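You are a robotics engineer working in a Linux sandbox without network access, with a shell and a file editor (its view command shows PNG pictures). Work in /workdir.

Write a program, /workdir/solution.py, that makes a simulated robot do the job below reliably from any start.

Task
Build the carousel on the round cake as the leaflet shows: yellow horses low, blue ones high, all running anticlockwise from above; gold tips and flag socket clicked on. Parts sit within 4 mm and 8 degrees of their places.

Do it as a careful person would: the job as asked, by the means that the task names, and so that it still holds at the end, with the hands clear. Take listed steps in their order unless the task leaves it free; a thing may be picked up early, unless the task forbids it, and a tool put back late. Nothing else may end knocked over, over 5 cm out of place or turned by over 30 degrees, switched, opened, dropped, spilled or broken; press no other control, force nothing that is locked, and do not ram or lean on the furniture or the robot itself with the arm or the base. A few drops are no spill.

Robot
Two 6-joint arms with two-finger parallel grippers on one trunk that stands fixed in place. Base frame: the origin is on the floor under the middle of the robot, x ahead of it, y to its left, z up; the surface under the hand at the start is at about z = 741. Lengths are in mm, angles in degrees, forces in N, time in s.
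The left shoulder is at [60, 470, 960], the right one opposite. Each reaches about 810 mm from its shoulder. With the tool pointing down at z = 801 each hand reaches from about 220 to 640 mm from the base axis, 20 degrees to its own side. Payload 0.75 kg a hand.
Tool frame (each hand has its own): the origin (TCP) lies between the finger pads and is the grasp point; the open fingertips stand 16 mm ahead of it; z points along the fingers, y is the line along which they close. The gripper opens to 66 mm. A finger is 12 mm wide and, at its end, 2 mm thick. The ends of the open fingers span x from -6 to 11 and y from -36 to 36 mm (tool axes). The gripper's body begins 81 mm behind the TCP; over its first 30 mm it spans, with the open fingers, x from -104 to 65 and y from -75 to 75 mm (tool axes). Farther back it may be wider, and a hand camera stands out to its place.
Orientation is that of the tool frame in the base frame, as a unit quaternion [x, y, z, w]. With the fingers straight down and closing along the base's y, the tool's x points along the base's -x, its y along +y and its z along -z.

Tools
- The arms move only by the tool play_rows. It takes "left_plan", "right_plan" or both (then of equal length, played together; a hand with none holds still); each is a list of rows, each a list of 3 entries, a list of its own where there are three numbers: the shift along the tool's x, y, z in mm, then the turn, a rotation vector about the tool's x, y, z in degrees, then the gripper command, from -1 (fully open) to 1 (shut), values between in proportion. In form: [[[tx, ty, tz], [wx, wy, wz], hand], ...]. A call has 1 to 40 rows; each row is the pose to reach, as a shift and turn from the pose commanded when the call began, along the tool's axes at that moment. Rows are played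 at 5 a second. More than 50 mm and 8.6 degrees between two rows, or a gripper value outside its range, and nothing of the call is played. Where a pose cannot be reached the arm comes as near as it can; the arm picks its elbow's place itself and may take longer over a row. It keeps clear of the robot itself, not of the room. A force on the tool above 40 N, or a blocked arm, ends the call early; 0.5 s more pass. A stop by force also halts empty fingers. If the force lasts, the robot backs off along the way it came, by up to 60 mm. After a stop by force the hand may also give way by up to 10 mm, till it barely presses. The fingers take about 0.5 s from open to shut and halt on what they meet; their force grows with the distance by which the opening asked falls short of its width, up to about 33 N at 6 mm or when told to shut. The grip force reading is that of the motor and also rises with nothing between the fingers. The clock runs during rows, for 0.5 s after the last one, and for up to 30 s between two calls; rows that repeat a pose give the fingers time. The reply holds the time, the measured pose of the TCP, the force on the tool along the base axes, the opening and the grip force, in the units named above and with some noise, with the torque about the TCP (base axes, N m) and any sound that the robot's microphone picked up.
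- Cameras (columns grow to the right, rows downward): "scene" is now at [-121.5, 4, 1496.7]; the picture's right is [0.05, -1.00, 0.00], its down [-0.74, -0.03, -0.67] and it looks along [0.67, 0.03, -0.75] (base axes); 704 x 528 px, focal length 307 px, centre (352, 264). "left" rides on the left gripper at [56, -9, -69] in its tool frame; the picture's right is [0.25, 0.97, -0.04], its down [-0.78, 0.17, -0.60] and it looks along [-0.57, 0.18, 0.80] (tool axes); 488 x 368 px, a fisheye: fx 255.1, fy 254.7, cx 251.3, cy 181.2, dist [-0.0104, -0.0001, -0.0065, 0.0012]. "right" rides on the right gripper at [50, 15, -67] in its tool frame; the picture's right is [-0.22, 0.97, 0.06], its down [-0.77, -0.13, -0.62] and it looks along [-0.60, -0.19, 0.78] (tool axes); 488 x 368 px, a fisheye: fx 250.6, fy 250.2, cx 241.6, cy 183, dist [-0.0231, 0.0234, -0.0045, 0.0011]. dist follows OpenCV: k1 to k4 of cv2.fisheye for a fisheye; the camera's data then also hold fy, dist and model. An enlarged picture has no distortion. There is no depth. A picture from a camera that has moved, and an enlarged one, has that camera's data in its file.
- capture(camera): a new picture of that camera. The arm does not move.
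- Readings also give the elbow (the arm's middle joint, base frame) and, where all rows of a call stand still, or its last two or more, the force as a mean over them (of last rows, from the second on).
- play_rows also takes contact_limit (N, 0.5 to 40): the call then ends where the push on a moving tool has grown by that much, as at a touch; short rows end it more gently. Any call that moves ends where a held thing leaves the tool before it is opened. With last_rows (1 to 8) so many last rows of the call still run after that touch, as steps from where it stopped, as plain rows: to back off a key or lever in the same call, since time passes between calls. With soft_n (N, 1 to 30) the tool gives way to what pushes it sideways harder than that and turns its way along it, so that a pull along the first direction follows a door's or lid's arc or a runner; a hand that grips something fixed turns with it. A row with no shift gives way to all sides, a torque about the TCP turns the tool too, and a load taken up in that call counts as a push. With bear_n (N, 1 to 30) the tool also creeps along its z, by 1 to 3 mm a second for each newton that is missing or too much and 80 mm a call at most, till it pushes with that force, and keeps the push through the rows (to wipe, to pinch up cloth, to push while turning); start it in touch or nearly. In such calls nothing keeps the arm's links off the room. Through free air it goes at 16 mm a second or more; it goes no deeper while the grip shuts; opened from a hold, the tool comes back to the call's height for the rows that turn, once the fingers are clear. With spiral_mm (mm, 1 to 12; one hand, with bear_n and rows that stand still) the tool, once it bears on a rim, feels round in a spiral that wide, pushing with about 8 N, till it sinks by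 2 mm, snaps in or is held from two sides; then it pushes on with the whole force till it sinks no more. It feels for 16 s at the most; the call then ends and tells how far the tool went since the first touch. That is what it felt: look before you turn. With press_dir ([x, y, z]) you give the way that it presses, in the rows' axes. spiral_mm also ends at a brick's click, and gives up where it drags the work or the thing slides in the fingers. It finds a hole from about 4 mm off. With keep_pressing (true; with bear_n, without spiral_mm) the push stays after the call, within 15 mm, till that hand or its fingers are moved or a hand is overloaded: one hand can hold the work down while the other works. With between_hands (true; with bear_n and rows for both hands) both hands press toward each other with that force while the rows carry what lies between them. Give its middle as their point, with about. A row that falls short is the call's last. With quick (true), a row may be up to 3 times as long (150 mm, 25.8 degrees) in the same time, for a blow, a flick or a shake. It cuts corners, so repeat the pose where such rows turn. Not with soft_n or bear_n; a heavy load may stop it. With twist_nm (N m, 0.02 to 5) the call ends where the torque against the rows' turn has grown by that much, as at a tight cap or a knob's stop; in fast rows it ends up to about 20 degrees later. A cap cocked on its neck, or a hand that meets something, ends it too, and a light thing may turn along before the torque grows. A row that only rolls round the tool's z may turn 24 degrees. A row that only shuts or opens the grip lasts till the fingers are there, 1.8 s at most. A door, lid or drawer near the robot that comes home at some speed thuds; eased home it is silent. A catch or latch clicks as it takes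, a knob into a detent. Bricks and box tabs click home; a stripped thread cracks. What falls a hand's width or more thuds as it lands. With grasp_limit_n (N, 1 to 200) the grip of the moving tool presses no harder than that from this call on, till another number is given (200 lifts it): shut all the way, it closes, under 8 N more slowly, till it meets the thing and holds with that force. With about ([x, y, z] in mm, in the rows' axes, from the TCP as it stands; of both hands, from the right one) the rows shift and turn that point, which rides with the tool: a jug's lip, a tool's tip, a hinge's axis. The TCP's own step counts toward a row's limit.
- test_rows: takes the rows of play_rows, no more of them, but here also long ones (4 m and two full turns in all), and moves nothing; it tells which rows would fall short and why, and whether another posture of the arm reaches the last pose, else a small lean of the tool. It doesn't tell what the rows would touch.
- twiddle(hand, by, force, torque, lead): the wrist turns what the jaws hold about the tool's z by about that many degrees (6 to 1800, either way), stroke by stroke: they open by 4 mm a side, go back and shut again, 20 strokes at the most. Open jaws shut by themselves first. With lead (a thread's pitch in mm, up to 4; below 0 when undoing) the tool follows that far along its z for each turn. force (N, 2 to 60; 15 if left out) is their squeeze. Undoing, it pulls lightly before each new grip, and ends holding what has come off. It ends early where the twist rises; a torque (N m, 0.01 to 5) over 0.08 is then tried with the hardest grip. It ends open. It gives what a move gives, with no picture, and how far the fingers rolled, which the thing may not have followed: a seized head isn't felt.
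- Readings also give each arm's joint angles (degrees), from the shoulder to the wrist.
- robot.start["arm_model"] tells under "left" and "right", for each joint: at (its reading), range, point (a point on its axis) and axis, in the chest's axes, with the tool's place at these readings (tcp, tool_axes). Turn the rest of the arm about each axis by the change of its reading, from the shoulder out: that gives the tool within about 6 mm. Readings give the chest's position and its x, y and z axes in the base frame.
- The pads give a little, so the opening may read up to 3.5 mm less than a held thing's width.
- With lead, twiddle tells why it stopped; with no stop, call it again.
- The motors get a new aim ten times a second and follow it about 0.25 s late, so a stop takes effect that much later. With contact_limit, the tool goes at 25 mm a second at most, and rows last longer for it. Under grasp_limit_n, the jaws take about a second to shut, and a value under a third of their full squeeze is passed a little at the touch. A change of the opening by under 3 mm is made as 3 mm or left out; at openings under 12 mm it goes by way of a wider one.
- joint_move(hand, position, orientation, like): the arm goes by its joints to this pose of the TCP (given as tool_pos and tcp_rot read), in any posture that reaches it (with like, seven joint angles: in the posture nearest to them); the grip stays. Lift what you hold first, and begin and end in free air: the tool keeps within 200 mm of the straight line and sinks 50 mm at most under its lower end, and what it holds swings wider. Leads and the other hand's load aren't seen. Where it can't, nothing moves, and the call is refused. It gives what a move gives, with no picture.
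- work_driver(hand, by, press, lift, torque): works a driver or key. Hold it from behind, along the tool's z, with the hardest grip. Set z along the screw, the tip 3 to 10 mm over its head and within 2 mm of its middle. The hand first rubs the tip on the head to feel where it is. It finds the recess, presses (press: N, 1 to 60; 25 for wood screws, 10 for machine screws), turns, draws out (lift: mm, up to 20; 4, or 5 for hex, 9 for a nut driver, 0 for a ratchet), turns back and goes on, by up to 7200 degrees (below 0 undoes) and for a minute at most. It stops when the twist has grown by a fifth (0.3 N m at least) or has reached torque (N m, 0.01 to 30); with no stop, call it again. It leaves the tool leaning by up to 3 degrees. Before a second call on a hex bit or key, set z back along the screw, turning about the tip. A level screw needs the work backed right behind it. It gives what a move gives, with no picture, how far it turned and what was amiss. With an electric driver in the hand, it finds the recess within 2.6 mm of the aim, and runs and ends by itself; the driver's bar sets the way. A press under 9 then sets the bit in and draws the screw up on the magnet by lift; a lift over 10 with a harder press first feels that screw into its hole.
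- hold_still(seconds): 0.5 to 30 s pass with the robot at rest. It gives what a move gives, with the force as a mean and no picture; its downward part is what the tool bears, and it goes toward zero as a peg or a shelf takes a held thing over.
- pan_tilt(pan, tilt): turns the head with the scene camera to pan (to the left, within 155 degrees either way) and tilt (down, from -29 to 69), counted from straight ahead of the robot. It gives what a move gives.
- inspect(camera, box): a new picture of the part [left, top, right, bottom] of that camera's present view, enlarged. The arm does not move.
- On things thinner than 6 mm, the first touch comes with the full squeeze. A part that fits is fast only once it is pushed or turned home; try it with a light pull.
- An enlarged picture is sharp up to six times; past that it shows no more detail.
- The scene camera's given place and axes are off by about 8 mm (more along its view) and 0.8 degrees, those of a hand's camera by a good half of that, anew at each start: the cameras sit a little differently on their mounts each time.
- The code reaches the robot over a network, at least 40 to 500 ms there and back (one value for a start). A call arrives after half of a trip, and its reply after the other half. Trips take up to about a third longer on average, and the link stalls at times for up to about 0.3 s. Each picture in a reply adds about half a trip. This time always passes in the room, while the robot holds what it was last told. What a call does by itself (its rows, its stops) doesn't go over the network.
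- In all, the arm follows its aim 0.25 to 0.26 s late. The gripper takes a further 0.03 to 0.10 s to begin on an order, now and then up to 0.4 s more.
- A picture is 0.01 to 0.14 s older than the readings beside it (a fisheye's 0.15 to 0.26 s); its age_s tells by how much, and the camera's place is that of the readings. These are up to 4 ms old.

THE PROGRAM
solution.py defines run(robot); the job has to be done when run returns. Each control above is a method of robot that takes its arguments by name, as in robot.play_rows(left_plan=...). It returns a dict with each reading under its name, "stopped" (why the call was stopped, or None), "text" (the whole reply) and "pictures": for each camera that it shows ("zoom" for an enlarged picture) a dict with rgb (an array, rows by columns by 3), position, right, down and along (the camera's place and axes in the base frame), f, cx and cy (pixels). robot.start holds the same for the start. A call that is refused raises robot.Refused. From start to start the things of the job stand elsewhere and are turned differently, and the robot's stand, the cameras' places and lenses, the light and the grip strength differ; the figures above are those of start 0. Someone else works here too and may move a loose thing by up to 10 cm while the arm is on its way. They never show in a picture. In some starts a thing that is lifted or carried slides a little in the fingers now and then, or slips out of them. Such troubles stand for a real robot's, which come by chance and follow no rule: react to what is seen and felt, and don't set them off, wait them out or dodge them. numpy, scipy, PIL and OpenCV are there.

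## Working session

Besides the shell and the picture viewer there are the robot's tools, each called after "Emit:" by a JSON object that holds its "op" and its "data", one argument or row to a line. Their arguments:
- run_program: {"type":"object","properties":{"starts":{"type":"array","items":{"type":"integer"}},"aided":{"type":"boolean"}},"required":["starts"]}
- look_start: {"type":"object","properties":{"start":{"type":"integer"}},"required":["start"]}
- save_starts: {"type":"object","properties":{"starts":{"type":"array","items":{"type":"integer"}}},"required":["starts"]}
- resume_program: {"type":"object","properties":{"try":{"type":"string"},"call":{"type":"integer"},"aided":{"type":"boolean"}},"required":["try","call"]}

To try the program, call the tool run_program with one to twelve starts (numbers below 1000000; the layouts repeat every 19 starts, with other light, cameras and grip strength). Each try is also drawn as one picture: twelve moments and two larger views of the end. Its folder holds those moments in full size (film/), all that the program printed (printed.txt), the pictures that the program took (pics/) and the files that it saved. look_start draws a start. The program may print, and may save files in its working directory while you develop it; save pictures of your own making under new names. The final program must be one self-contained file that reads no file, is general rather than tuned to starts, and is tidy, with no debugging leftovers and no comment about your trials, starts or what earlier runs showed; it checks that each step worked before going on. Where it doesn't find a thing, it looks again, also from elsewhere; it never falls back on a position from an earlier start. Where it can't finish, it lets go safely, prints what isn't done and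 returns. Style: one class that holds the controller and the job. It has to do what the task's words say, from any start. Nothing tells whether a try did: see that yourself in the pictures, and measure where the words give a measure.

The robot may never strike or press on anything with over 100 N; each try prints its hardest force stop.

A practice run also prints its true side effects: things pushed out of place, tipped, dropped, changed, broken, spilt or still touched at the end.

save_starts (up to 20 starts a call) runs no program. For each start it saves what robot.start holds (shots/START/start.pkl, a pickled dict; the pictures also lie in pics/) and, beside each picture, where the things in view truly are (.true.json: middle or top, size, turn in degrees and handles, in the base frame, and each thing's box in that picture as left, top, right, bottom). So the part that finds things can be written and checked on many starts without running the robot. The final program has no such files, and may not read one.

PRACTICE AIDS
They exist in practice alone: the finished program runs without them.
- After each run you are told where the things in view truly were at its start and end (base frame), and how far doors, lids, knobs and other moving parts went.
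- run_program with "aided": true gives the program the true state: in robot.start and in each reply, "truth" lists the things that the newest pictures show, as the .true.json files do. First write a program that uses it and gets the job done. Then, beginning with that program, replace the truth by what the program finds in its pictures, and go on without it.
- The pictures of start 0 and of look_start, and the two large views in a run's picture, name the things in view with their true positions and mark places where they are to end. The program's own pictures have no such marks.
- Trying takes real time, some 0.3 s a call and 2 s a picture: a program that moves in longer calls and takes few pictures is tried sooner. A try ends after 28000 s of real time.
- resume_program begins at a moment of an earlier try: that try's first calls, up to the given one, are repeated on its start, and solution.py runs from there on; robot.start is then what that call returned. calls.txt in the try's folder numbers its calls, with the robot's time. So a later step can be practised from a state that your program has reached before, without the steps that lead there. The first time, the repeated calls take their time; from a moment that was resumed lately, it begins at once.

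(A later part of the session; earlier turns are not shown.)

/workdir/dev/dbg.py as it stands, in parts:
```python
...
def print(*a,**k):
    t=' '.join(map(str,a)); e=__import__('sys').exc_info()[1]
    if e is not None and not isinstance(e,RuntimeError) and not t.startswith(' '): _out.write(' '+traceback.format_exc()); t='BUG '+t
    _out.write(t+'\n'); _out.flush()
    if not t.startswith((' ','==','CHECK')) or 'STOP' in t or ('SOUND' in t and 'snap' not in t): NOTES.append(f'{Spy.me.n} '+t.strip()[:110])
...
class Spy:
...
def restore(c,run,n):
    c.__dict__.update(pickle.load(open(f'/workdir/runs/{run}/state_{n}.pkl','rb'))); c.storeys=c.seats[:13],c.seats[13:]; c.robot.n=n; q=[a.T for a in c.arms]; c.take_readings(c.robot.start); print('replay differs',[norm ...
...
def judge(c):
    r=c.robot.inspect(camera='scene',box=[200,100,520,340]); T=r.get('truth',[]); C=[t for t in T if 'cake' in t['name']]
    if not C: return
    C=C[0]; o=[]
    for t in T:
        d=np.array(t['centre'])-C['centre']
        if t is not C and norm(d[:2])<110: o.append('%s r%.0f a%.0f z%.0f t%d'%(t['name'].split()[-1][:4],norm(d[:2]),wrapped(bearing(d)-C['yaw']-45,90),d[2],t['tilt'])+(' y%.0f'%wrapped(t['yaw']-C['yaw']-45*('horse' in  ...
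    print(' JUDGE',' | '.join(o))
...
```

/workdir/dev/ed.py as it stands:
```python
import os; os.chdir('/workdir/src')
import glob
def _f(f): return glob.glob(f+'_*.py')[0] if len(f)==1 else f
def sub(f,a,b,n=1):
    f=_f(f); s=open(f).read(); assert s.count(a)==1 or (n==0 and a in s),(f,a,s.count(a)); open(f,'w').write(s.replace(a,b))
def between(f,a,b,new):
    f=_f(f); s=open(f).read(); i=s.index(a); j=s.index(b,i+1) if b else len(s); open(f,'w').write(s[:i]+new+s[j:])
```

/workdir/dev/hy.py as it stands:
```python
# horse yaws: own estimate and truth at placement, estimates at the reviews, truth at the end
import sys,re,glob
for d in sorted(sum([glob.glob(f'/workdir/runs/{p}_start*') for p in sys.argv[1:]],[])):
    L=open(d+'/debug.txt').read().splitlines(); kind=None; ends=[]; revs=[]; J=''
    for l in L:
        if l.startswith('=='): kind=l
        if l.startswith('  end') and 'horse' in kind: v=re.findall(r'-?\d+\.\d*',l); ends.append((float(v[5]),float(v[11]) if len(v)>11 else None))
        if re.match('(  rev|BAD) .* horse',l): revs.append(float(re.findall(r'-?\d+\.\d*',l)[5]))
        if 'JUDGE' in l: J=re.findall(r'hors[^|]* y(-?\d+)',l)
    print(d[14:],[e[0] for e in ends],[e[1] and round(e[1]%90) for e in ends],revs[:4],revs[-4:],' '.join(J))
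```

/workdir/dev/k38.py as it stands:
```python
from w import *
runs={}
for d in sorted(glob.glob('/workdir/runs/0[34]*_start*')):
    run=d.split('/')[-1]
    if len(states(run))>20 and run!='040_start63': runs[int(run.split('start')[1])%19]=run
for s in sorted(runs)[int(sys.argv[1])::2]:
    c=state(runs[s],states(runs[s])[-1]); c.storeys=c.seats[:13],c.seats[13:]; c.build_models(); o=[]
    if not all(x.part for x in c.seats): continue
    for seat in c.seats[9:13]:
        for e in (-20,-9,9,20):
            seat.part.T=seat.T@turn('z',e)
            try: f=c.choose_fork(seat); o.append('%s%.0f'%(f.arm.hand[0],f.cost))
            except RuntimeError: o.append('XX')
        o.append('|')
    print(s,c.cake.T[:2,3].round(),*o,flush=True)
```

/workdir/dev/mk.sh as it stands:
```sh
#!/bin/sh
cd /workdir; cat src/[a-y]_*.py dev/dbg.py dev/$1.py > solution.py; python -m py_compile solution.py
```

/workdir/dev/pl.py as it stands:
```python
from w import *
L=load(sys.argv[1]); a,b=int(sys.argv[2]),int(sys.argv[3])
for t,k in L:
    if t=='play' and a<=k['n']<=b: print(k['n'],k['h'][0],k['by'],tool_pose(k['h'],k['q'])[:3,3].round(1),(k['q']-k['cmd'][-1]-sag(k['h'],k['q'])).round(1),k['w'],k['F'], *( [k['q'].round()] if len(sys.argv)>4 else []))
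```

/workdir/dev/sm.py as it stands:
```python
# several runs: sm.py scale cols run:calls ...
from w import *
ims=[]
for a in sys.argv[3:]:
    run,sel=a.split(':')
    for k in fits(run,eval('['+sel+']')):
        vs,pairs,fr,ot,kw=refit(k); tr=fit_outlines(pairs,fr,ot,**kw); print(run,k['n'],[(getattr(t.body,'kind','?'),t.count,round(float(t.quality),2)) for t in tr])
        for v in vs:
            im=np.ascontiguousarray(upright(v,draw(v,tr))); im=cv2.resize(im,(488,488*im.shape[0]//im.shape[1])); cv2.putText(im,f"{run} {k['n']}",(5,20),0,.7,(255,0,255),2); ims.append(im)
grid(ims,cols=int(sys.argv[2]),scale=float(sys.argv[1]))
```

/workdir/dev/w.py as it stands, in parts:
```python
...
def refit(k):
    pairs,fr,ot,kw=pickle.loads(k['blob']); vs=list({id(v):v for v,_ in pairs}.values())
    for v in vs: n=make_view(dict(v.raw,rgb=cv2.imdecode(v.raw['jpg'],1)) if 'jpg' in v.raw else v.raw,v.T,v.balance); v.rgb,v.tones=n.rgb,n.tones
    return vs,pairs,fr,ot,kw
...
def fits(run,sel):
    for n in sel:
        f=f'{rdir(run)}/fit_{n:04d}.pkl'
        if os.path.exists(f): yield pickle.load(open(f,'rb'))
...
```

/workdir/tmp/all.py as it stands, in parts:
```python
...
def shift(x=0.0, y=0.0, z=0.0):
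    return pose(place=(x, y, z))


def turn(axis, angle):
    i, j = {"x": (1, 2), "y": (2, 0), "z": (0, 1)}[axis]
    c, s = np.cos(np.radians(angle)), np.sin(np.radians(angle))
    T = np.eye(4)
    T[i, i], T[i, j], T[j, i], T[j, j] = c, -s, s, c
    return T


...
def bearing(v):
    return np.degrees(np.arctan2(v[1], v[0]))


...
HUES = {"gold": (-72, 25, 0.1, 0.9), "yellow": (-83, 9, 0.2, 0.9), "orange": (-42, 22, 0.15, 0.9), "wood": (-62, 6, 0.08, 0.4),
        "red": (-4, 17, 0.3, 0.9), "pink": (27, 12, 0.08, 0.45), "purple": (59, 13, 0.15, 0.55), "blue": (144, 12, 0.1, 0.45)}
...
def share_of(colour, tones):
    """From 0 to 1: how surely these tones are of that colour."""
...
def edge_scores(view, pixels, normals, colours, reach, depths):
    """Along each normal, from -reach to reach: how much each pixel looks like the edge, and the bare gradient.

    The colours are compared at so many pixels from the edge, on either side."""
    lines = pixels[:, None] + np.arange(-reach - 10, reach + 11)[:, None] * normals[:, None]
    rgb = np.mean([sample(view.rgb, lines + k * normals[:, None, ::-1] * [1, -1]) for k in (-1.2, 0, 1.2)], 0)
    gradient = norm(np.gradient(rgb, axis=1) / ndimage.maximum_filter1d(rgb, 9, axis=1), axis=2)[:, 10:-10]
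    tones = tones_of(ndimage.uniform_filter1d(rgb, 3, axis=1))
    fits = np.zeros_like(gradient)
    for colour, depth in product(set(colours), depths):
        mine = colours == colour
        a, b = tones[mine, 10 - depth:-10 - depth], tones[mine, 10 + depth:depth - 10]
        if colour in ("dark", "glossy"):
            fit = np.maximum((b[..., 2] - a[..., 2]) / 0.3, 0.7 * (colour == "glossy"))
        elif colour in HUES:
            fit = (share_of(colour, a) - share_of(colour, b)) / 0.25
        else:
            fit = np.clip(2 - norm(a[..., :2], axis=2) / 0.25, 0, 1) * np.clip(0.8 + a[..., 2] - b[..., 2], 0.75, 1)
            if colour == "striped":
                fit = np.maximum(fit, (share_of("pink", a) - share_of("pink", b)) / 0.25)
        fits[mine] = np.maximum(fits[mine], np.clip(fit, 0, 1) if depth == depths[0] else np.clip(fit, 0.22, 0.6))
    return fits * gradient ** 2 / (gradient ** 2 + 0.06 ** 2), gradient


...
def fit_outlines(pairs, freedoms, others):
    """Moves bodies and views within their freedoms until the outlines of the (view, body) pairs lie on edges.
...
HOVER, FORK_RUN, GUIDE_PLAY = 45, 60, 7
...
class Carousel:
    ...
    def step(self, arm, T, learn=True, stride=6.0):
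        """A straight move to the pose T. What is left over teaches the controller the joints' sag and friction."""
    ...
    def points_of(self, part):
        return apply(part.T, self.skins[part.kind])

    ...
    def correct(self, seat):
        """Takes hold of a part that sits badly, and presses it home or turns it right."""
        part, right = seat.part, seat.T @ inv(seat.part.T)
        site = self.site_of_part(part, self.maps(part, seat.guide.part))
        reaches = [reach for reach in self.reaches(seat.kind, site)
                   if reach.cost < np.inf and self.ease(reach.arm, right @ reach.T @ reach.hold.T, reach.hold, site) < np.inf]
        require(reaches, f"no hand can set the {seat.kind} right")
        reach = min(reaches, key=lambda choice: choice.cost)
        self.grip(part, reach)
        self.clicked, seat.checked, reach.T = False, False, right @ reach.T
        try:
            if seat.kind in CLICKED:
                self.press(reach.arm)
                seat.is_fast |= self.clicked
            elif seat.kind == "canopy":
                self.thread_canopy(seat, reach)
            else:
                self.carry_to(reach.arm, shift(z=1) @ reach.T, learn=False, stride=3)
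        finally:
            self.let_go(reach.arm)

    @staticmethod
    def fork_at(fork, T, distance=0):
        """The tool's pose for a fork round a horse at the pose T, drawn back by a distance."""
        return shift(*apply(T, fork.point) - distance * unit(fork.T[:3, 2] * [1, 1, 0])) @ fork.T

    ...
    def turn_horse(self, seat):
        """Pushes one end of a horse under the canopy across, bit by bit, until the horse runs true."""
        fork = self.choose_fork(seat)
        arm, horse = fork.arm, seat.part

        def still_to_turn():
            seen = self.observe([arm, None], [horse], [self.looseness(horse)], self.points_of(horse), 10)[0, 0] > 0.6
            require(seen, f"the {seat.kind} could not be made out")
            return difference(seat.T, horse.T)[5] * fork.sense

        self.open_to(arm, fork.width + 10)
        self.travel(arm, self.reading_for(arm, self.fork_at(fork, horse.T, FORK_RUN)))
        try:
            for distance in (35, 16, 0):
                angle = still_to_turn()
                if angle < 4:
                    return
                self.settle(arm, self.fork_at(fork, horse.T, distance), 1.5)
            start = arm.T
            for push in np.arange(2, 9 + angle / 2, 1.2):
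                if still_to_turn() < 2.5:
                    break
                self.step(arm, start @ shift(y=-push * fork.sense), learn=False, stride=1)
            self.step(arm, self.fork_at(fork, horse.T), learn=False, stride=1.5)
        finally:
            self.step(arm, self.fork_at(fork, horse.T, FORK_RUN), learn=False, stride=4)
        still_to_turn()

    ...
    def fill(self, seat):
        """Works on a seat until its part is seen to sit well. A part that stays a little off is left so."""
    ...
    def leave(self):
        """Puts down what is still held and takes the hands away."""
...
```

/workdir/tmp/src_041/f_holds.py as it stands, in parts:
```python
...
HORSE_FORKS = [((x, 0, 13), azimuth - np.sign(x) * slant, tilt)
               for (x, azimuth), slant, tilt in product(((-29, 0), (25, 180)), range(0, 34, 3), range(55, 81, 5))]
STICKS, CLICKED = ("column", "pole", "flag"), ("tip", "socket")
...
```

```bash
cd /workdir/dev; sed -i 's/range(0, 34, 3), range(55, 81, 5)/range(0, 49, 3), range(55, 81, 5)/' ../src/f_holds.py; sed -i 's/(-20,-9,9,20)/(-28,-18,18,28)/' k38.py
python k38.py 0 > ../tmp/o0.txt 2>&1 & python k38.py 1 > ../tmp/o1.txt 2>&1; wait; cat ../tmp/o[01].txt | grep XX; python hy.py 041 042 043 | cut -c1-140; ls x*.py; grep -l turn_horse x*.py
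```

```text
0 [490.  93.] l6 l7 l12 XX | r7 r9 l8 l7 | r15 r13 r8 r7 | l7 l7 l8 l7 |
2 [394.  46.] XX r12 r7 r6 | l15 l11 l7 l6 | r7 r9 l9 l8 | l9 l10 l16 XX |
4 [482. -24.] l7 l7 l12 XX | r6 r7 l7 l6 | r17 r13 r9 r7 | l7 r7 l10 l8 |
6 [512. -37.] l10 l9 l14 XX | r6 r7 l8 l6 | r19 r13 r8 r7 | l7 r7 r11 l10 |
8 [510.   3.] l7 l7 l12 XX | r7 r9 l7 l6 | r14 r12 r7 r6 | r7 r7 l9 l7 |
10 [503.  55.] l6 l7 l11 XX | r7 r8 l7 l6 | r14 r12 r7 r6 | l7 l7 l8 l7 |
12 [425.  44.] l6 l7 l12 XX | r6 r7 l9 l8 | r18 r13 r10 r9 | l7 l7 l9 l8 |
14 [456.   3.] l7 l7 l12 XX | r6 r7 l7 l6 | XX r13 r9 r7 | l7 r7 l8 l7 |
16 [443.  20.] XX l8 l13 XX | r7 r8 l9 l8 | r16 r12 r9 r10 | l7 l7 l11 l10 |
1 [459. -52.] XX r12 r7 r6 | r7 r8 l7 l6 | r7 r8 r7 r6 | l8 l9 l13 l17 |
3 [437.  11.] r6 r7 l7 l7 | l6 l7 l12 XX | r15 r12 r8 r7 | l7 r7 l7 l6 |
5 [460.  75.] XX r14 r9 XX | r7 r8 l7 l6 | r12 l11 l7 r6 | l10 l11 l17 l14 |
7 [457.  43.] XX r12 r7 r6 | r7 r7 l7 l6 | r8 r10 l7 l6 | l7 l9 l13 l16 |
9 [446.  84.] XX XX XX XX | r8 r9 l8 l8 | r13 l11 r7 r6 | l11 l12 l14 l13 |
11 [431. -73.] l7 l7 l12 XX | r6 r7 l7 r6 | r18 r14 r9 r7 | r7 r7 l9 l7 |
15 [569.   3.] l8 l7 l13 XX | r7 r9 l7 l6 | r14 r11 r7 r6 | l7 r7 l11 l10 |
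17 [384.  38.] l6 l7 l12 XX | r7 r8 l10 l9 | r15 r12 r8 r9 | l8 l9 l8 l7 |
041_start59 [-0.4, -0.1, 0.3, 0.2] [60, 60, 60, 61] [-0.2, -0.3, 0.2, 0.3] [-0.6, -1.3, 0.1, 0.1] 0 0 -1 0
041_start62 [0.7, 0.5, 0.2, -0.4] [74, 73, 73, 73] [0.8, 0.2, -0.6, -0.3] [-2.0, -0.3, -1.5, -0.1] -2 0 0 -1
041_start63 [-0.7, -0.4, 0.4, 0.1] [27, 26, 27, 27] [0.6, -0.7, 0.1, 0.3] [-3.0, 1.0, 0.3, -2.5] 1 0 -1 -2
041_start70 [-0.5, 0.4, 0.3, 0.2] [70, 70, 70, 70] [0.1, 0.3, -0.2, 0.7] [-0.2, 1.2, -1.9, 0.8] 0 1 1 -2
041_start71 [0.4, 0.0, 0.5, -0.1] [34, 33, 34, 33] [0.4, -0.4, 0.0, -0.1] [-0.1, -3.0, 3.1, -2.2] -1 4 -3 -2
041_start72 [-0.2, 0.3, 0.2, -0.7] [38, 37, 38, 37] [0.2, -0.3, 0.7, -0.3] [1.3, -1.8, -2.6, 0.7] -1 1 1 1
041_start73 [-0.4, -0.3, -0.1, 0.2] [14, 13, 14, 14] [0.2, -0.5, -0.0, 0.2] [2.9, -4.6, 3.4, -0.5] -5 -1 3 4
041_start74 [-0.1, -0.5, -0.2, 0.5] [16, 16, 15, 16] [0.4, -0.4, -0.7, -0.0] [-0.8, 0.3, -0.4, -3.0] 0 -1 -1 -3
041_start75 [-0.3, -0.2, 0.0, 0.3] [61, 61, 61, 62] [-0.0, -0.4, 0.0, 0.4] [0.6, 1.4, -1.3, 3.2] 1 -1 2 4
041_start76 [-0.0, -0.8, 0.5, 0.5] [38, 37, 39, 39] [0.2, -0.6, 0.4, 0.5] [-0.7, 1.0, 2.8, -1.4] -1 -1 1 3
041_start77 [-0.6, 0.4, 0.3, 0.4] [53, 54, 54, 54] [-0.2, 0.1, 0.0, 0.3] [-0.0, 0.8, -0.8, 0.6] 0 -1 -1 0
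041_start78 [-0.5, 0.6, 0.8, 0.1] [59, 60, 60, 60] [-0.2, 0.4, 0.0, 0.1] [-1.3, 0.6, 3.4, 2.8] 0 3 1 3
042_start79 [0.2, 0.1, -0.5, -0.3] [42, 42, 42, 41] [0.4, 0.2, -0.1, -0.0] [-0.6, -1.3, -4.3, -1.1] -2 -1 -1 -4
042_start80 [-0.3, 0.5, 0.1, 0.2] [31, 31, 31, 31] [0.2, -0.0, -0.1, -0.1] [2.3, -2.3, 0.3, 1.5] -2 1 2 2
042_start81 [-0.0] [73] [] [] 
042_start82 [-0.4, -0.3, 0.4, -0.2] [27, 26, 27, 26] [0.4, -0.5, 0.2, -0.0] [0.8, -3.3, 2.0, -1.3] -3 3 1 -1
042_start83 [0.2, -0.0, 0.3, -0.1] [54, 54, 54, 54] [0.2, -0.7, -0.2, -0.2] [1.6, 1.3, -1.7, -0.2] 2 -2 1 0
042_start84 [] [] [] [] 
042_start85 [0.3, 0.0, -0.4, 0.4] [82, 82, 82, 82] [0.4, 0.0, -0.3, 0.3] [-0.4, 0.3, -1.6, 2.2] 1 -1 0 2
042_start86 [-0.2, -0.0, 0.3, -0.2] [41, 41, 41, 41] [0.0, -0.1, 0.1, -0.0] [0.6, 0.6, -0.0, -0.0] 0 0 1 1
042_start87 [] [] [] [] 
042_start88 [0.1, -0.2, -0.1, 0.5] [24, 24, 24, 24] [0.4, -0.2, -0.2, 0.5] [-0.5, -0.1, -0.5, -2.0] 0 -1 -1 -2
042_start89 [] [] [] [] 
042_start90 [0.2, -0.3, 0.2, 0.2] [33, 33, 33, 33] [1.1, 0.1, 0.3, 0.2] [-1.2, 1.5, -0.1, -2.8] -3 1 2 -2
043_start81 [-0.2, 0.2, -0.0, 0.1] [73, 74, 74, 74] [0.3, 0.0, 0.2, 0.2] [-0.5, 1.6, -0.2, -0.2] 1 0 2 0
043_start82 [0.7, -0.0, 1.3, 0.2] [27, 26, 28, 27] [0.6, -0.6, 1.3, 0.2] [0.9, 5.4, -10.9, 2.4] 6 -22 2 3
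043_start84 [-0.2, -0.2, -0.5, -0.0] [42, 43, 43, 43] [-0.4, -0.1, -0.0, -0.4] [-0.9, -1.5, 0.3, 0.1] 0 0 -2 0
043_start87 [-0.1, -0.4, 0.0, 0.2] [33, 32, 32, 33] [0.3, -0.5, -0.2, 0.1] [-2.7, -0.9, -2.1, 2.3] -1 2 -1 -2
043_start89 [-0.3, 0.0, -0.0, 0.6] [69, 70, 69, 70] [-0.3, 0.1, -0.3, 0.5] [-0.1, -0.3, 1.9, 2.2] 0 2 -1 1
043_start91 [0.1, 0.5, -0.3, -0.5] [37, 37, 37, 37] [0.9, 0.0, -0.5, -0.5] [1.6, -0.2, -2.2, -0.0] -1 0 2 -2
x1.py
x10.py
x2.py
x3.py
x4.py
x5.py
x6.py
x7.py
x8.py
x9.py
xa.py
xd.py
xf.py
xs.py
```

```bash
cd /workdir/dev; cat > xt.py <<'F'
def experiment(c):
    restore(c,'043_start82',1341); Spy.log=1
    for seat in [c.seats[k] for k in (11,9,10,12)]:
        base=seat.T; off=0
        for e in (0,10,0,-10,0):
            seat.T=seat.T@turn('z',e-off); off=e; print('goal',e,round(bearing(seat.T[:,0])))
            c.fill(seat)
    c.leave(); judge(c)
F
sh mk.sh xt
```

```text
(no output)
```

Emit:
{"op": "resume_program", "data": {
  "try": "043_start82",
  "call": 1341,
  "aided": true
}}

```text
start 82: the program ran to its end; ended at 3033 s after 633 calls; force stops 0; side effects: none; picture: runs/044_start82/film.png
truly, at the start (base frame, mm): round mint cake middle [506.0, -32.0, 772.0], turned -109.0 degrees; striped column middle [460.0, -233.0, 831.0], turned 167.0 degrees; carousel pole middle [608.0, 423.0, 812.0], turned -85.0 degrees; short spacer middle [399.0, -224.0, 764.0], turned 27.0 degrees; sugar horse middle [456.0, 281.0, 780.0], turned 37.0 degrees; carousel pole middle [613.0, 363.0, 812.0], turned -108.0 degrees; tall spacer middle [537.0, 431.0, 774.0], turned -175.0 degrees; sugar horse middle [370.0, 381.0, 780.0], turned -110.0 degrees; carousel pole middle [618.0, 305.0, 812.0], turned -85.0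 degrees; short spacer middle [430.0, -402.0, 764.0], turned -85.0 degrees; sugar horse middle [379.0, 277.0, 780.0], turned -76.0 degrees; carousel pole middle [624.0, 246.0, 812.0], turned -106.0 degrees; tall spacer middle [538.0, 249.0, 774.0], turned -39.0 degrees; sugar horse middle [452.0, 398.0, 780.0], turned 166.0 degrees; carousel canopy middle [566.0, -323.0, 779.0], turned 39.0 degrees; sugar flag middle [472.0, -403.0, 765.0], turned -86.0 degrees
truly, at the end (base frame, mm): round mint cake middle [506.0, -32.0, 772.0], turned -109.0 degrees; striped column middle [506.0, -31.0, 864.0], turned -152.0 degrees; carousel pole middle [536.0, -89.0, 845.0], turned -98.0 degrees; short spacer middle [564.0, -3.0, 813.0], turned -47.0 degrees; sugar horse middle [448.0, -60.0, 842.0], turned -74.0 degrees; carousel pole middle [448.0, -60.0, 845.0], turned -147.0 degrees; tall spacer middle [478.0, 25.0, 822.0], turned 41.0 degrees; sugar horse middle [537.0, -89.0, 862.0], turned 28.0 degrees; carousel pole middle [478.0, 25.0, 845.0], turned -165.0 degrees; short spacer middle [449.0, -60.0, 813.0], turned -11.0 degrees; sugar horse middle [563.0, -4.0, 842.0], turned 116.0 degrees; carousel pole middle [563.0, -4.0, 845.0], turned -165.0 degrees; tall spacer middle [535.0, -90.0, 822.0], turned 4.0 degrees; sugar horse middle [478.0, 25.0, 862.0], turned -154.0 degrees; carousel canopy middle [507.0, -31.0, 922.0], turned 72.0 degrees; sugar flag middle [508.0, -28.0, 988.0], turned 72.0 degrees
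35 notes
```

```bash
cd /workdir/runs; d=$(ls -d 044*); echo $d; grep -v '^CHECK' $d/debug.txt | sed 's/\[\[.*\]\] (\[[^]]*\]//; s/, \[.*\])//' | cut -c1-400
```

```text
044_start82
replay differs [np.float64(0.02), np.float64(0.04)]
goal 0 26
turned blue horse [ 1.7 -0.2  0.1  0.2  0.4 -1.3] , 0, 25.0
goal 10 36
turned blue horse [ 2.4 -0.1  0.4  0.   0.3  0.1] , 0, 37.0
goal 0 26
turned blue horse [ 1.8  0.7 -0.9 -0.1  0.6  0.4] , 0, 27.0
goal -10 16
turned blue horse [ 1.3  1.1 -0.8 -0.1  0.2 -2. ] , 0, 15.0
goal 0 26
turned blue horse [2.1 0.1 0.5 0.4 0.3 1.7] , 0, 28.0
goal 0 116
goal 10 126
turned yellow horse [-0.3 -1.   0.5 -0.2  0.   2.3] , 0, 129.0
goal 0 116
turned yellow horse [ 0.2 -1.1  0.7 -0.3  0.1  1.8] , 0, 119.0
goal -10 106
turned yellow horse [ 1.1 -2.3  1.8 -2.5 -0.9 -2.5] , 0, 104.0
goal 0 116
turned yellow horse [ 0.3 -1.9  1.3 -0.5 -0.  -0.9] , 0, 116.0
goal 0 -64
goal 10 -54
goal 0 -64
goal -10 -74
yellow horse: the yellow horse could not be made out
goal 0 -64
goal 0 -154
goal 10 -144
turned blue horse [-0.2 -1.2  0.3  0.1  0.1  1.1] , 0, -142.0
goal 0 -154
turned blue horse [ 0.1  1.2  0.3 -0.2  0.4  0.2] , 0, -153.0
goal -10 -164
turned blue horse [ 0.5  1.4  0.2 -0.2  0.1  0.8] , 0, -163.0
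goal 0 -154
turned blue horse [ 0.7 -0.6  0.3 -0.1  0.  -0.3] , 0, -154.0
 JUDGE colu r1 a-26 z92 t0 | pole r64 a2 z73 t1 | spac r65 a1 z41 t0 | hors r64 a-0 z70 t0 y-10 | pole r64 a-0 z73 t0 | spac r64 a0 z50 t0 | hors r65 a3 z90 t0 y2 | pole r64 a0 z73 t1 | spac r64 a0 z41 t0 | hors r64 a0 z70 t0 y0 | pole r64 a0 z73 t0 | spac r65 a1 z50 t0 | hors r64 a0 z90 t0 y0 | cano r1 a19 z150 t0 y1 | flag r4 a37 z216 t5 y1
```

```bash
cd /workdir/dev; grep -B1 'made out' ../runs/044_start82/notes.txt; n=$(grep 'made out' ../runs/044_start82/notes.txt | cut -d' ' -f1); L=$(ls ../runs/044_start82/fit_* | sed 's/.*fit_//;s/.pkl//' | awk -v n=$n '$1<=n' | tail -8 | sed -n '1p;4p;7p;8p' | tr '\n' ','); python sm.py 0.7 4 044_start82:$L | cut -c1-150
```

```text
1757 goal -10 -74
1801 yellow horse: the yellow horse could not be made out
044_start82 1779 [('yellow horse', 220, 0.8), ('yellow horse', 128, 1.0)]
044_start82 1788 [('yellow horse', 213, 0.76), ('yellow horse', 128, 0.99)]
044_start82 1797 [('yellow horse', 205, 0.63), ('yellow horse', 139, 0.98)]
044_start82 1800 [('yellow horse', 202, 0.58), ('yellow horse', 139, 0.97)]
```

View /workdir/tmp/a.png

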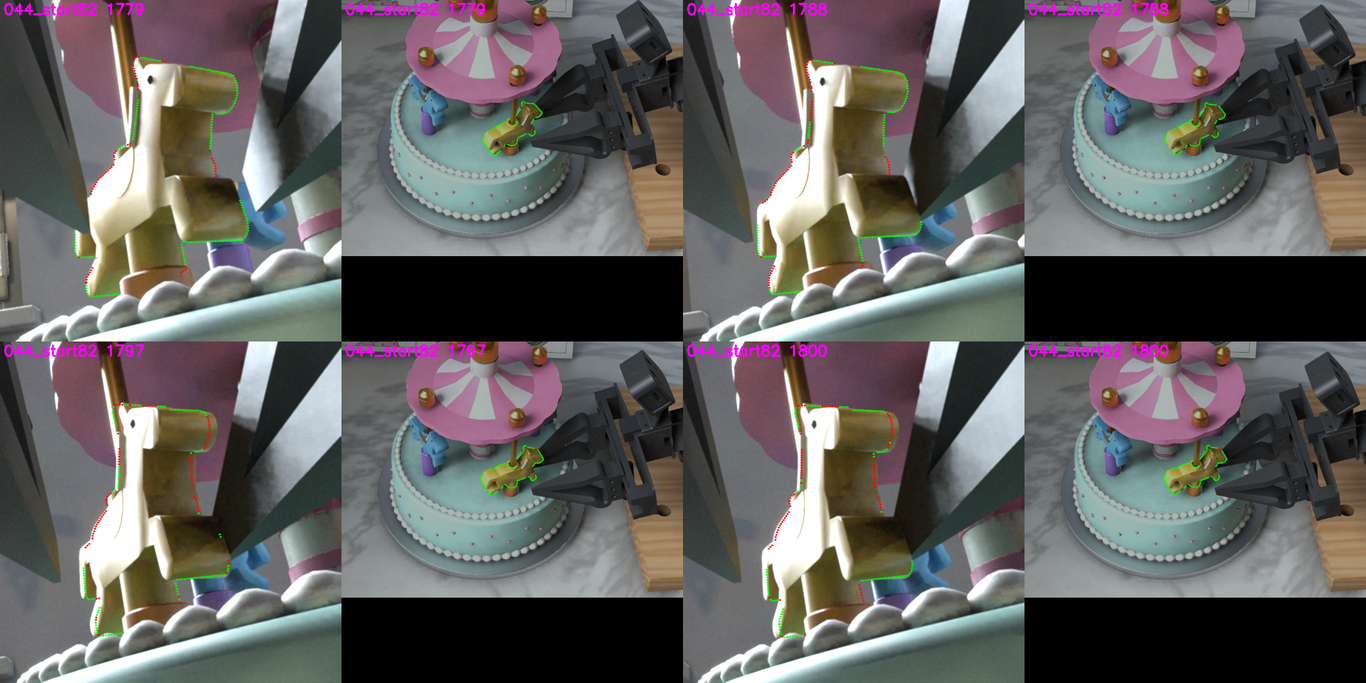

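```bash
cd /workdir/dev; cat k30.py k31.py variants.py; grep -n -A12 'def fits' w.py; grep -n -A10 'def refit' w.py
```

```text
# compare colour models on recorded fits: k30.py part stride
from w import *
OLD=dict(HUES)
exec(open('variants.py').read())
runs=[r.split('/')[-1] for r in sorted(glob.glob('/workdir/runs/03[35]*')+glob.glob('/workdir/runs/04*'))][int(sys.argv[1])::2]
rng=np.random.default_rng(1); R=[]
for run in runs:
    ns=sorted(int(f[-8:-4]) for f in glob.glob(rdir(run)+'/fit_*'))
    for i,k in enumerate(fits(run,ns)):
        pairs=pickle.loads(k['blob'])[0]
        if not pairs or len(pairs)>6: continue
        kind=getattr(pairs[0][1],'kind','')
        if kind not in KINDS or i%KINDS[kind]: continue
        vs,pairs,fr,ot,kw=refit(k); things=[(t,t.T) for f in fr for t in f.things]; piv=[f.pivot for f in fr]; b=pairs[0][1]; row=[]
        kick=np.clip(rng.standard_normal(6)*1.4,-2.2,2.2); pts=np.concatenate([p.points for p in b.pieces])
        for V in VARIANTS:
            HUES.update(OLD); HUES.update(V); out=[]
            for d in (0,1):
                for t,T in things: t.T=T
                f=fr[0]; M=piv[0]@nudged(np.eye(4),d*kick*f.spread)@inv(piv[0]); f.pivot=M@piv[0]
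                for t in f.things: t.T=M@t.T
                tr=fit_outlines(pairs,fr,ot); out.append((np.mean([t.quality for t in tr if t.body is b and t.count>12] or [np.nan]),apply(inv(pairs[0][0].T)@b.T,pts.mean(0))))
            row.append(out)
        R.append((run,k['n'],kind,row))
pickle.dump(R,open(f'../tmp/cmp{sys.argv[1]}.pkl','wb'))
from w import *
R=sum((pickle.load(open(f'../tmp/cmp{i}.pkl','rb')) for i in(0,1)),[])
for kind in KIT:
    r=[x for x in R if x[2]==kind]
    for j in range(len(r[0][3]) if r else 0):
        q=np.array([x[3][j][0][0] for x in r]); d=np.array([norm(x[3][j][0][1]-x[3][j][1][1]) for x in r]); dq=np.array([x[3][j][0][0]-x[3][j][1][0] for x in r]); e=np.array([norm(x[3][j][0][1]-x[3][0][0][1]) for x in r])
        print('%-13s v%d n%d q %.3f <.55:%d <.7:%d lost-lock:%d moved>1:%d'%(kind,j,len(r),np.nanmean(q),(q<.55).sum(),(q<.7).sum(),(dq>.2).sum(),(e>1).sum()),[(r[i][0][1:3]+'_'+r[i][0][9:],r[i][1],round(float(r[i][3][0][0][0]),2),round(float(q[i]),2)) for i in np.argsort(-e)[:4] if e[i]>1])
KINDS={'tip':5,'socket':2,'pole':6}
VARIANTS=[dict(gold=(-76,20,.15,.9)),dict(gold=(-70,26,.1,.9)),dict(gold=(-74,36,.05,1.0)),dict(gold=(-80,50,.0,1.0))]
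64:def fits(run,sel):
65-    for n in sel:
66-        f=f'{rdir(run)}/fit_{n:04d}.pkl'
67-        if os.path.exists(f): yield pickle.load(open(f,'rb'))
68-def load(run): return pickle.load(open(rdir(run)+'/log.pkl','rb'))
69-def state(run,n):
70-    c=Carousel.__new__(Carousel); c.__dict__.update(pickle.load(open(f'{rdir(run)}/state_{n}.pkl','rb'))); return c
71-import json
72-def P(f):
73-    j=json.load(open(f+'.json')); j['rgb']=np.array(Image.open(f+'.png').convert('RGB')); return j
74-def zooms(run):
75-    d=rdir(run); ns=[int(l.split()[0]) for l in open(d+'/calls.txt') if 'inspect' in l]
76-    fs=sorted(glob.glob(d+'/pics/*_zoom.png'),key=lambda f:int(f.split('/')[-1].split('_')[0])); return dict(zip(ns[-len(fs):],[f[:-4] for f in fs]))
58:def refit(k):
59-    pairs,fr,ot,kw=pickle.loads(k['blob']); vs=list({id(v):v for v,_ in pairs}.values())
60-    for v in vs: n=make_view(dict(v.raw,rgb=cv2.imdecode(v.raw['jpg'],1)) if 'jpg' in v.raw else v.raw,v.T,v.balance); v.rgb,v.tones=n.rgb,n.tones
61-    return vs,pairs,fr,ot,kw
62-def upright(v,im): return np.rot90(im,2) if v.T[2,1]>0 else im
63-def rdir(run): return sorted(glob.glob(f'/workdir/runs/*{run}' if 'start' in str(run) else f'/workdir/runs/*_start{run}'))[-1]
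64-def fits(run,sel):
65-    for n in sel:
66-        f=f'{rdir(run)}/fit_{n:04d}.pkl'
67-        if os.path.exists(f): yield pickle.load(open(f,'rb'))
68-def load(run): return pickle.load(open(rdir(run)+'/log.pkl','rb'))
```

```bash
cd /workdir/dev; cat > e1.py <<'F'
from ed import *
sub('d','''            fit = (share_of(colour, a) - share_of(colour, b)) / 0.25
''','''            glare = np.interp(a[..., 2], (5.3, 5.48), (0, 1)) * np.clip(a[..., 2] - b[..., 2], 0, 0.5) * HUES.get('glare',0)
            fit = (np.maximum(share_of(colour, a), glare) - share_of(colour, b)) / 0.25
''')
F
python e1.py; cd /workdir/dev; cat > variants.py <<'F'
KINDS={'yellow horse':3,'blue horse':9,'tip':16,'socket':6,'pole':16,'short spacer':8,'canopy':6,'flag':6}
VARIANTS=[dict(glare=0),dict(glare=.4)]
F
sed -i "s#glob.glob('/workdir/runs/03\[35\]\*')+glob.glob('/workdir/runs/04\*')#glob.glob('/workdir/runs/035*')+glob.glob('/workdir/runs/04*')#" k30.py
python k30.py 0 > ../tmp/o0.txt 2>&1 & python k30.py 1 > ../tmp/o1.txt 2>&1; wait; cat ../tmp/o[01].txt; python k31.py
```

```text
canopy        v0 n93 q 0.883 <.55:0 <.7:1 lost-lock:0 moved>1:0 []
canopy        v1 n93 q 0.883 <.55:0 <.7:1 lost-lock:0 moved>1:0 []
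pole          v0 n114 q 0.968 <.55:2 <.7:3 lost-lock:6 moved>1:0 []
pole          v1 n114 q 0.969 <.55:2 <.7:3 lost-lock:6 moved>1:0 []
flag          v0 n69 q 0.944 <.55:0 <.7:2 lost-lock:5 moved>1:0 []
flag          v1 n69 q 0.945 <.55:0 <.7:2 lost-lock:4 moved>1:0 []
blue horse    v0 n132 q 0.938 <.55:0 <.7:2 lost-lock:7 moved>1:0 []
blue horse    v1 n132 q 0.938 <.55:0 <.7:2 lost-lock:7 moved>1:0 []
yellow horse  v0 n310 q 0.917 <.55:4 <.7:5 lost-lock:17 moved>1:0 []
yellow horse  v1 n310 q 0.918 <.55:4 <.7:5 lost-lock:16 moved>1:0 []
socket        v0 n65 q 0.953 <.55:1 <.7:1 lost-lock:3 moved>1:0 []
socket        v1 n65 q 0.958 <.55:1 <.7:1 lost-lock:3 moved>1:0 []
short spacer  v0 n101 q 0.924 <.55:3 <.7:3 lost-lock:1 moved>1:0 []
short spacer  v1 n101 q 0.929 <.55:3 <.7:3 lost-lock:1 moved>1:0 []
tip           v0 n96 q 0.943 <.55:1 <.7:1 lost-lock:3 moved>1:0 []
tip           v1 n96 q 0.946 <.55:1 <.7:1 lost-lock:3 moved>1:1 [('40_124', 862, 0.9, 0.97)]
```

```bash
cd /workdir/dev; cat > e1.py <<'F'
from ed import *
sub('d','''            glare = np.interp(a[..., 2], (5.3, 5.48), (0, 1)) * np.clip(a[..., 2] - b[..., 2], 0, 0.5) * HUES.get('glare',0)
''','''            glare = np.interp(a[..., 2], (5.3, 5.48), (0, 0.4)) * np.clip(a[..., 2] - b[..., 2], 0, 0.5)
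''')
sub('q','''self.points_of(horse), 10)[0, 0] > 0.6''','''self.points_of(horse), 10).max() > 0.6''')
F
python e1.py; cd /workdir/dev; python - <<'F'
from w import *
for k in fits('044_start82',range(1779,1801)):
    vs,pairs,fr,ot,kw=refit(k); b=pairs[0][1]; y=bearing(b.T[:,0]); tr=fit_outlines(pairs,fr,ot); print(k['n'],round(y,1),round(bearing(b.T[:,0]),1),[round(float(t.quality),2) for t in tr])
F
grep -B3 -A3 'SOUND 1087' ../runs/043_start81/debug.txt | cut -c1-200; python pl.py 043_start81 1068 1087; grep -B6 -A3 'SOUND 459' ../runs/043_start82/debug.txt | cut -c1-200
```

```text
1779 -58.5 -58.6 [0.9, 1.0]
1782 -58.6 -58.7 [0.9, 0.98]
1785 -58.7 -58.7 [0.87, 0.96]
1788 -58.7 -62.0 [0.87, 0.99]
1791 -62.0 -62.2 [0.87, 0.97]
1794 -62.4 -65.5 [0.87, 0.98]
1797 -66.4 -68.4 [0.68, 0.98]
1800 -68.4 -68.1 [0.85, 0.96]
flag: the flag has slid in the fingers
 took 1079 4.0 [  3.6   0.2   5.6  -0.3 -13.5  -0.1] [0.96]
 took 1085 3.8 [  5.2   0.5   6.2   0.7 -12.8   0.9] [0.77]
  SOUND 1087 heard: thud, thud
  STOP 1087 stopped in row 16 (right hand): the held thing left the tool; the commanded pose is now the measured one
lose flag [ 453. -389.  829.] play
flag: the flag slipped out of the fingers
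1068 r step [ 467.  -370.8  809.7] [ 0.4 -0.5 -0.4 -0.2  0.1  0.6] 15.0 [3.3, -0.3, 2.5]
1070 r step [ 466.5 -370.9  804.5] [ 0.4 -0.4 -0.6 -0.5  0.5  0.7] 15.0 [0.1, 0.6, 3.3]
1071 r open_to [ 467.4 -371.3  804.7] [ 0.3 -0.4 -0.5  0.1  0.3  0. ] 4.0 [3.6, 0.6, 1.5]
1072 r step [ 468.4 -371.1  850. ] [ 0.   0.8  0.3 -0.   0.2 -0.1] 4.0 [-0.8, -0.1, -6.7]
1074 l open_to [ 243.4  471.  1116.2] [ 0.1 -0.  -0.2  0.2 -0.   0.1] 65.9 [0.0, -0.9, 1.8]
1075 l glide [ 450.9  151.8 1066.9] [ 0.  -0.7  0.5  0.1 -0.2 -0.3] 65.9 [-8.4, 5.9, -2.8]
1076 r glide [ 459.5   72.7 1059.4] [ 0.2  0.5  0.1 -0.3 -0.3 -0.1] 4.0 [11.9, 21.2, 4.7]
1080 l glide [ 243.8  470.1 1118.3] [-0.2  0.4 -0.6 -0.2 -0.2  0.5] 65.9 [5.1, -1.0, 3.8]
1082 r glide [ 244.7 -469.5 1120.4] [ 0.6  0.3 -0.8 -0.3 -0.2  0.5] 3.8 [5.0, 2.0, 4.8]
1086 l glide [ 391.4 -183.5  879.3] [-0.1 -0.7 -0.   0.4 -0.1 -0.7] 65.9 [-10.0, 17.7, 1.9]
  p 437 [ 402.7 -228.5  757.4] [-0.1  0.1 -0.2  0.1 -0.  -0. ] [0.99]
  p 441 [ 402.7 -228.   757.3] [-0.1 -0.1  0.4  0.3  0.1  0. ] [0.83]
 took 445 15.5 [ 1.5 -0.1 -1.1 -0.1  9.7 -0.1] [0.62]
  j 449 [ 2.6  1.8 16.3] [5.1 2.2] [1. 1. 1. 1.] [ 1.4 -0.1  0.3 -0.3 15.4 -0.3] g0.3
  j 454 [ 0.2 -0.5  4.3] [2.  1.2] [1. 1. 1. 1.] [ 1.4 -0.1  0.2  0.  15.6 -0.1] g0.4
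  j 457 [ 0.6  0.2 -4.7] [1.2 1. ] [1. 1. 1. 1.] [ 1.4 -0.1  0.3  0.3 15.3  0.2] g0.3
  SOUND 459 heard: thud
  end 472 [-0.1  0.9  0.5  0.5  0.2  0. ] [1. 1. 1.] ([564.0, -2.0, 813.0], 0, -47.0, [806.0, 819.0])
CHECKPOINT short spacer 472 796.5
  vb 1.05 1.01
```

```bash
cd /workdir/dev; cat > e1.py <<'F'
from ed import *
sub('q','''            self.step(arm, self.fork_at(fork, horse.T), learn=False, stride=1.5)
        finally:
            self.step(arm, self.fork_at(fork, horse.T, FORK_RUN), learn=False, stride=4)
''','''        finally:
            self.step(arm, arm.T @ shift(y=3.5 * fork.sense), learn=False, stride=1.5)
            self.step(arm, self.fork_at(fork, horse.T, FORK_RUN), learn=False, stride=4)
''')
F
python e1.py; cd /workdir/dev; for d in ../runs/0[2-4]*; do if ! grep -q DROP $d/debug.txt 2>/dev/null; then s=$(grep -h 'slipped out' $d/debug.txt 2>/dev/null| cut -d: -f1 | tr '\n' ','); [ -n "$s" ] && echo $d $s $(tail -1 $d/debug.txt); fi; done; ls -d ../runs/0[2-4]* | wc -l; grep -l DROP ../runs/0*/debug.txt | while read f; do echo $f $(tail -1 $f); done; sh mk.sh xs
```

```text
../runs/031_start43 yellow horse, DONE 20 2822.7
../runs/042_start82 canopy, DONE 20 2131.4
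../runs/043_start81 flag, DONE 20 2270.5
99
../runs/032_start44/debug.txt DONE 13 2966.5
../runs/032_start50/debug.txt DONE 20 2251.5
../runs/032_start51/debug.txt DONE 10 2040.6
../runs/032_start52/debug.txt DONE 20 2112.8
```

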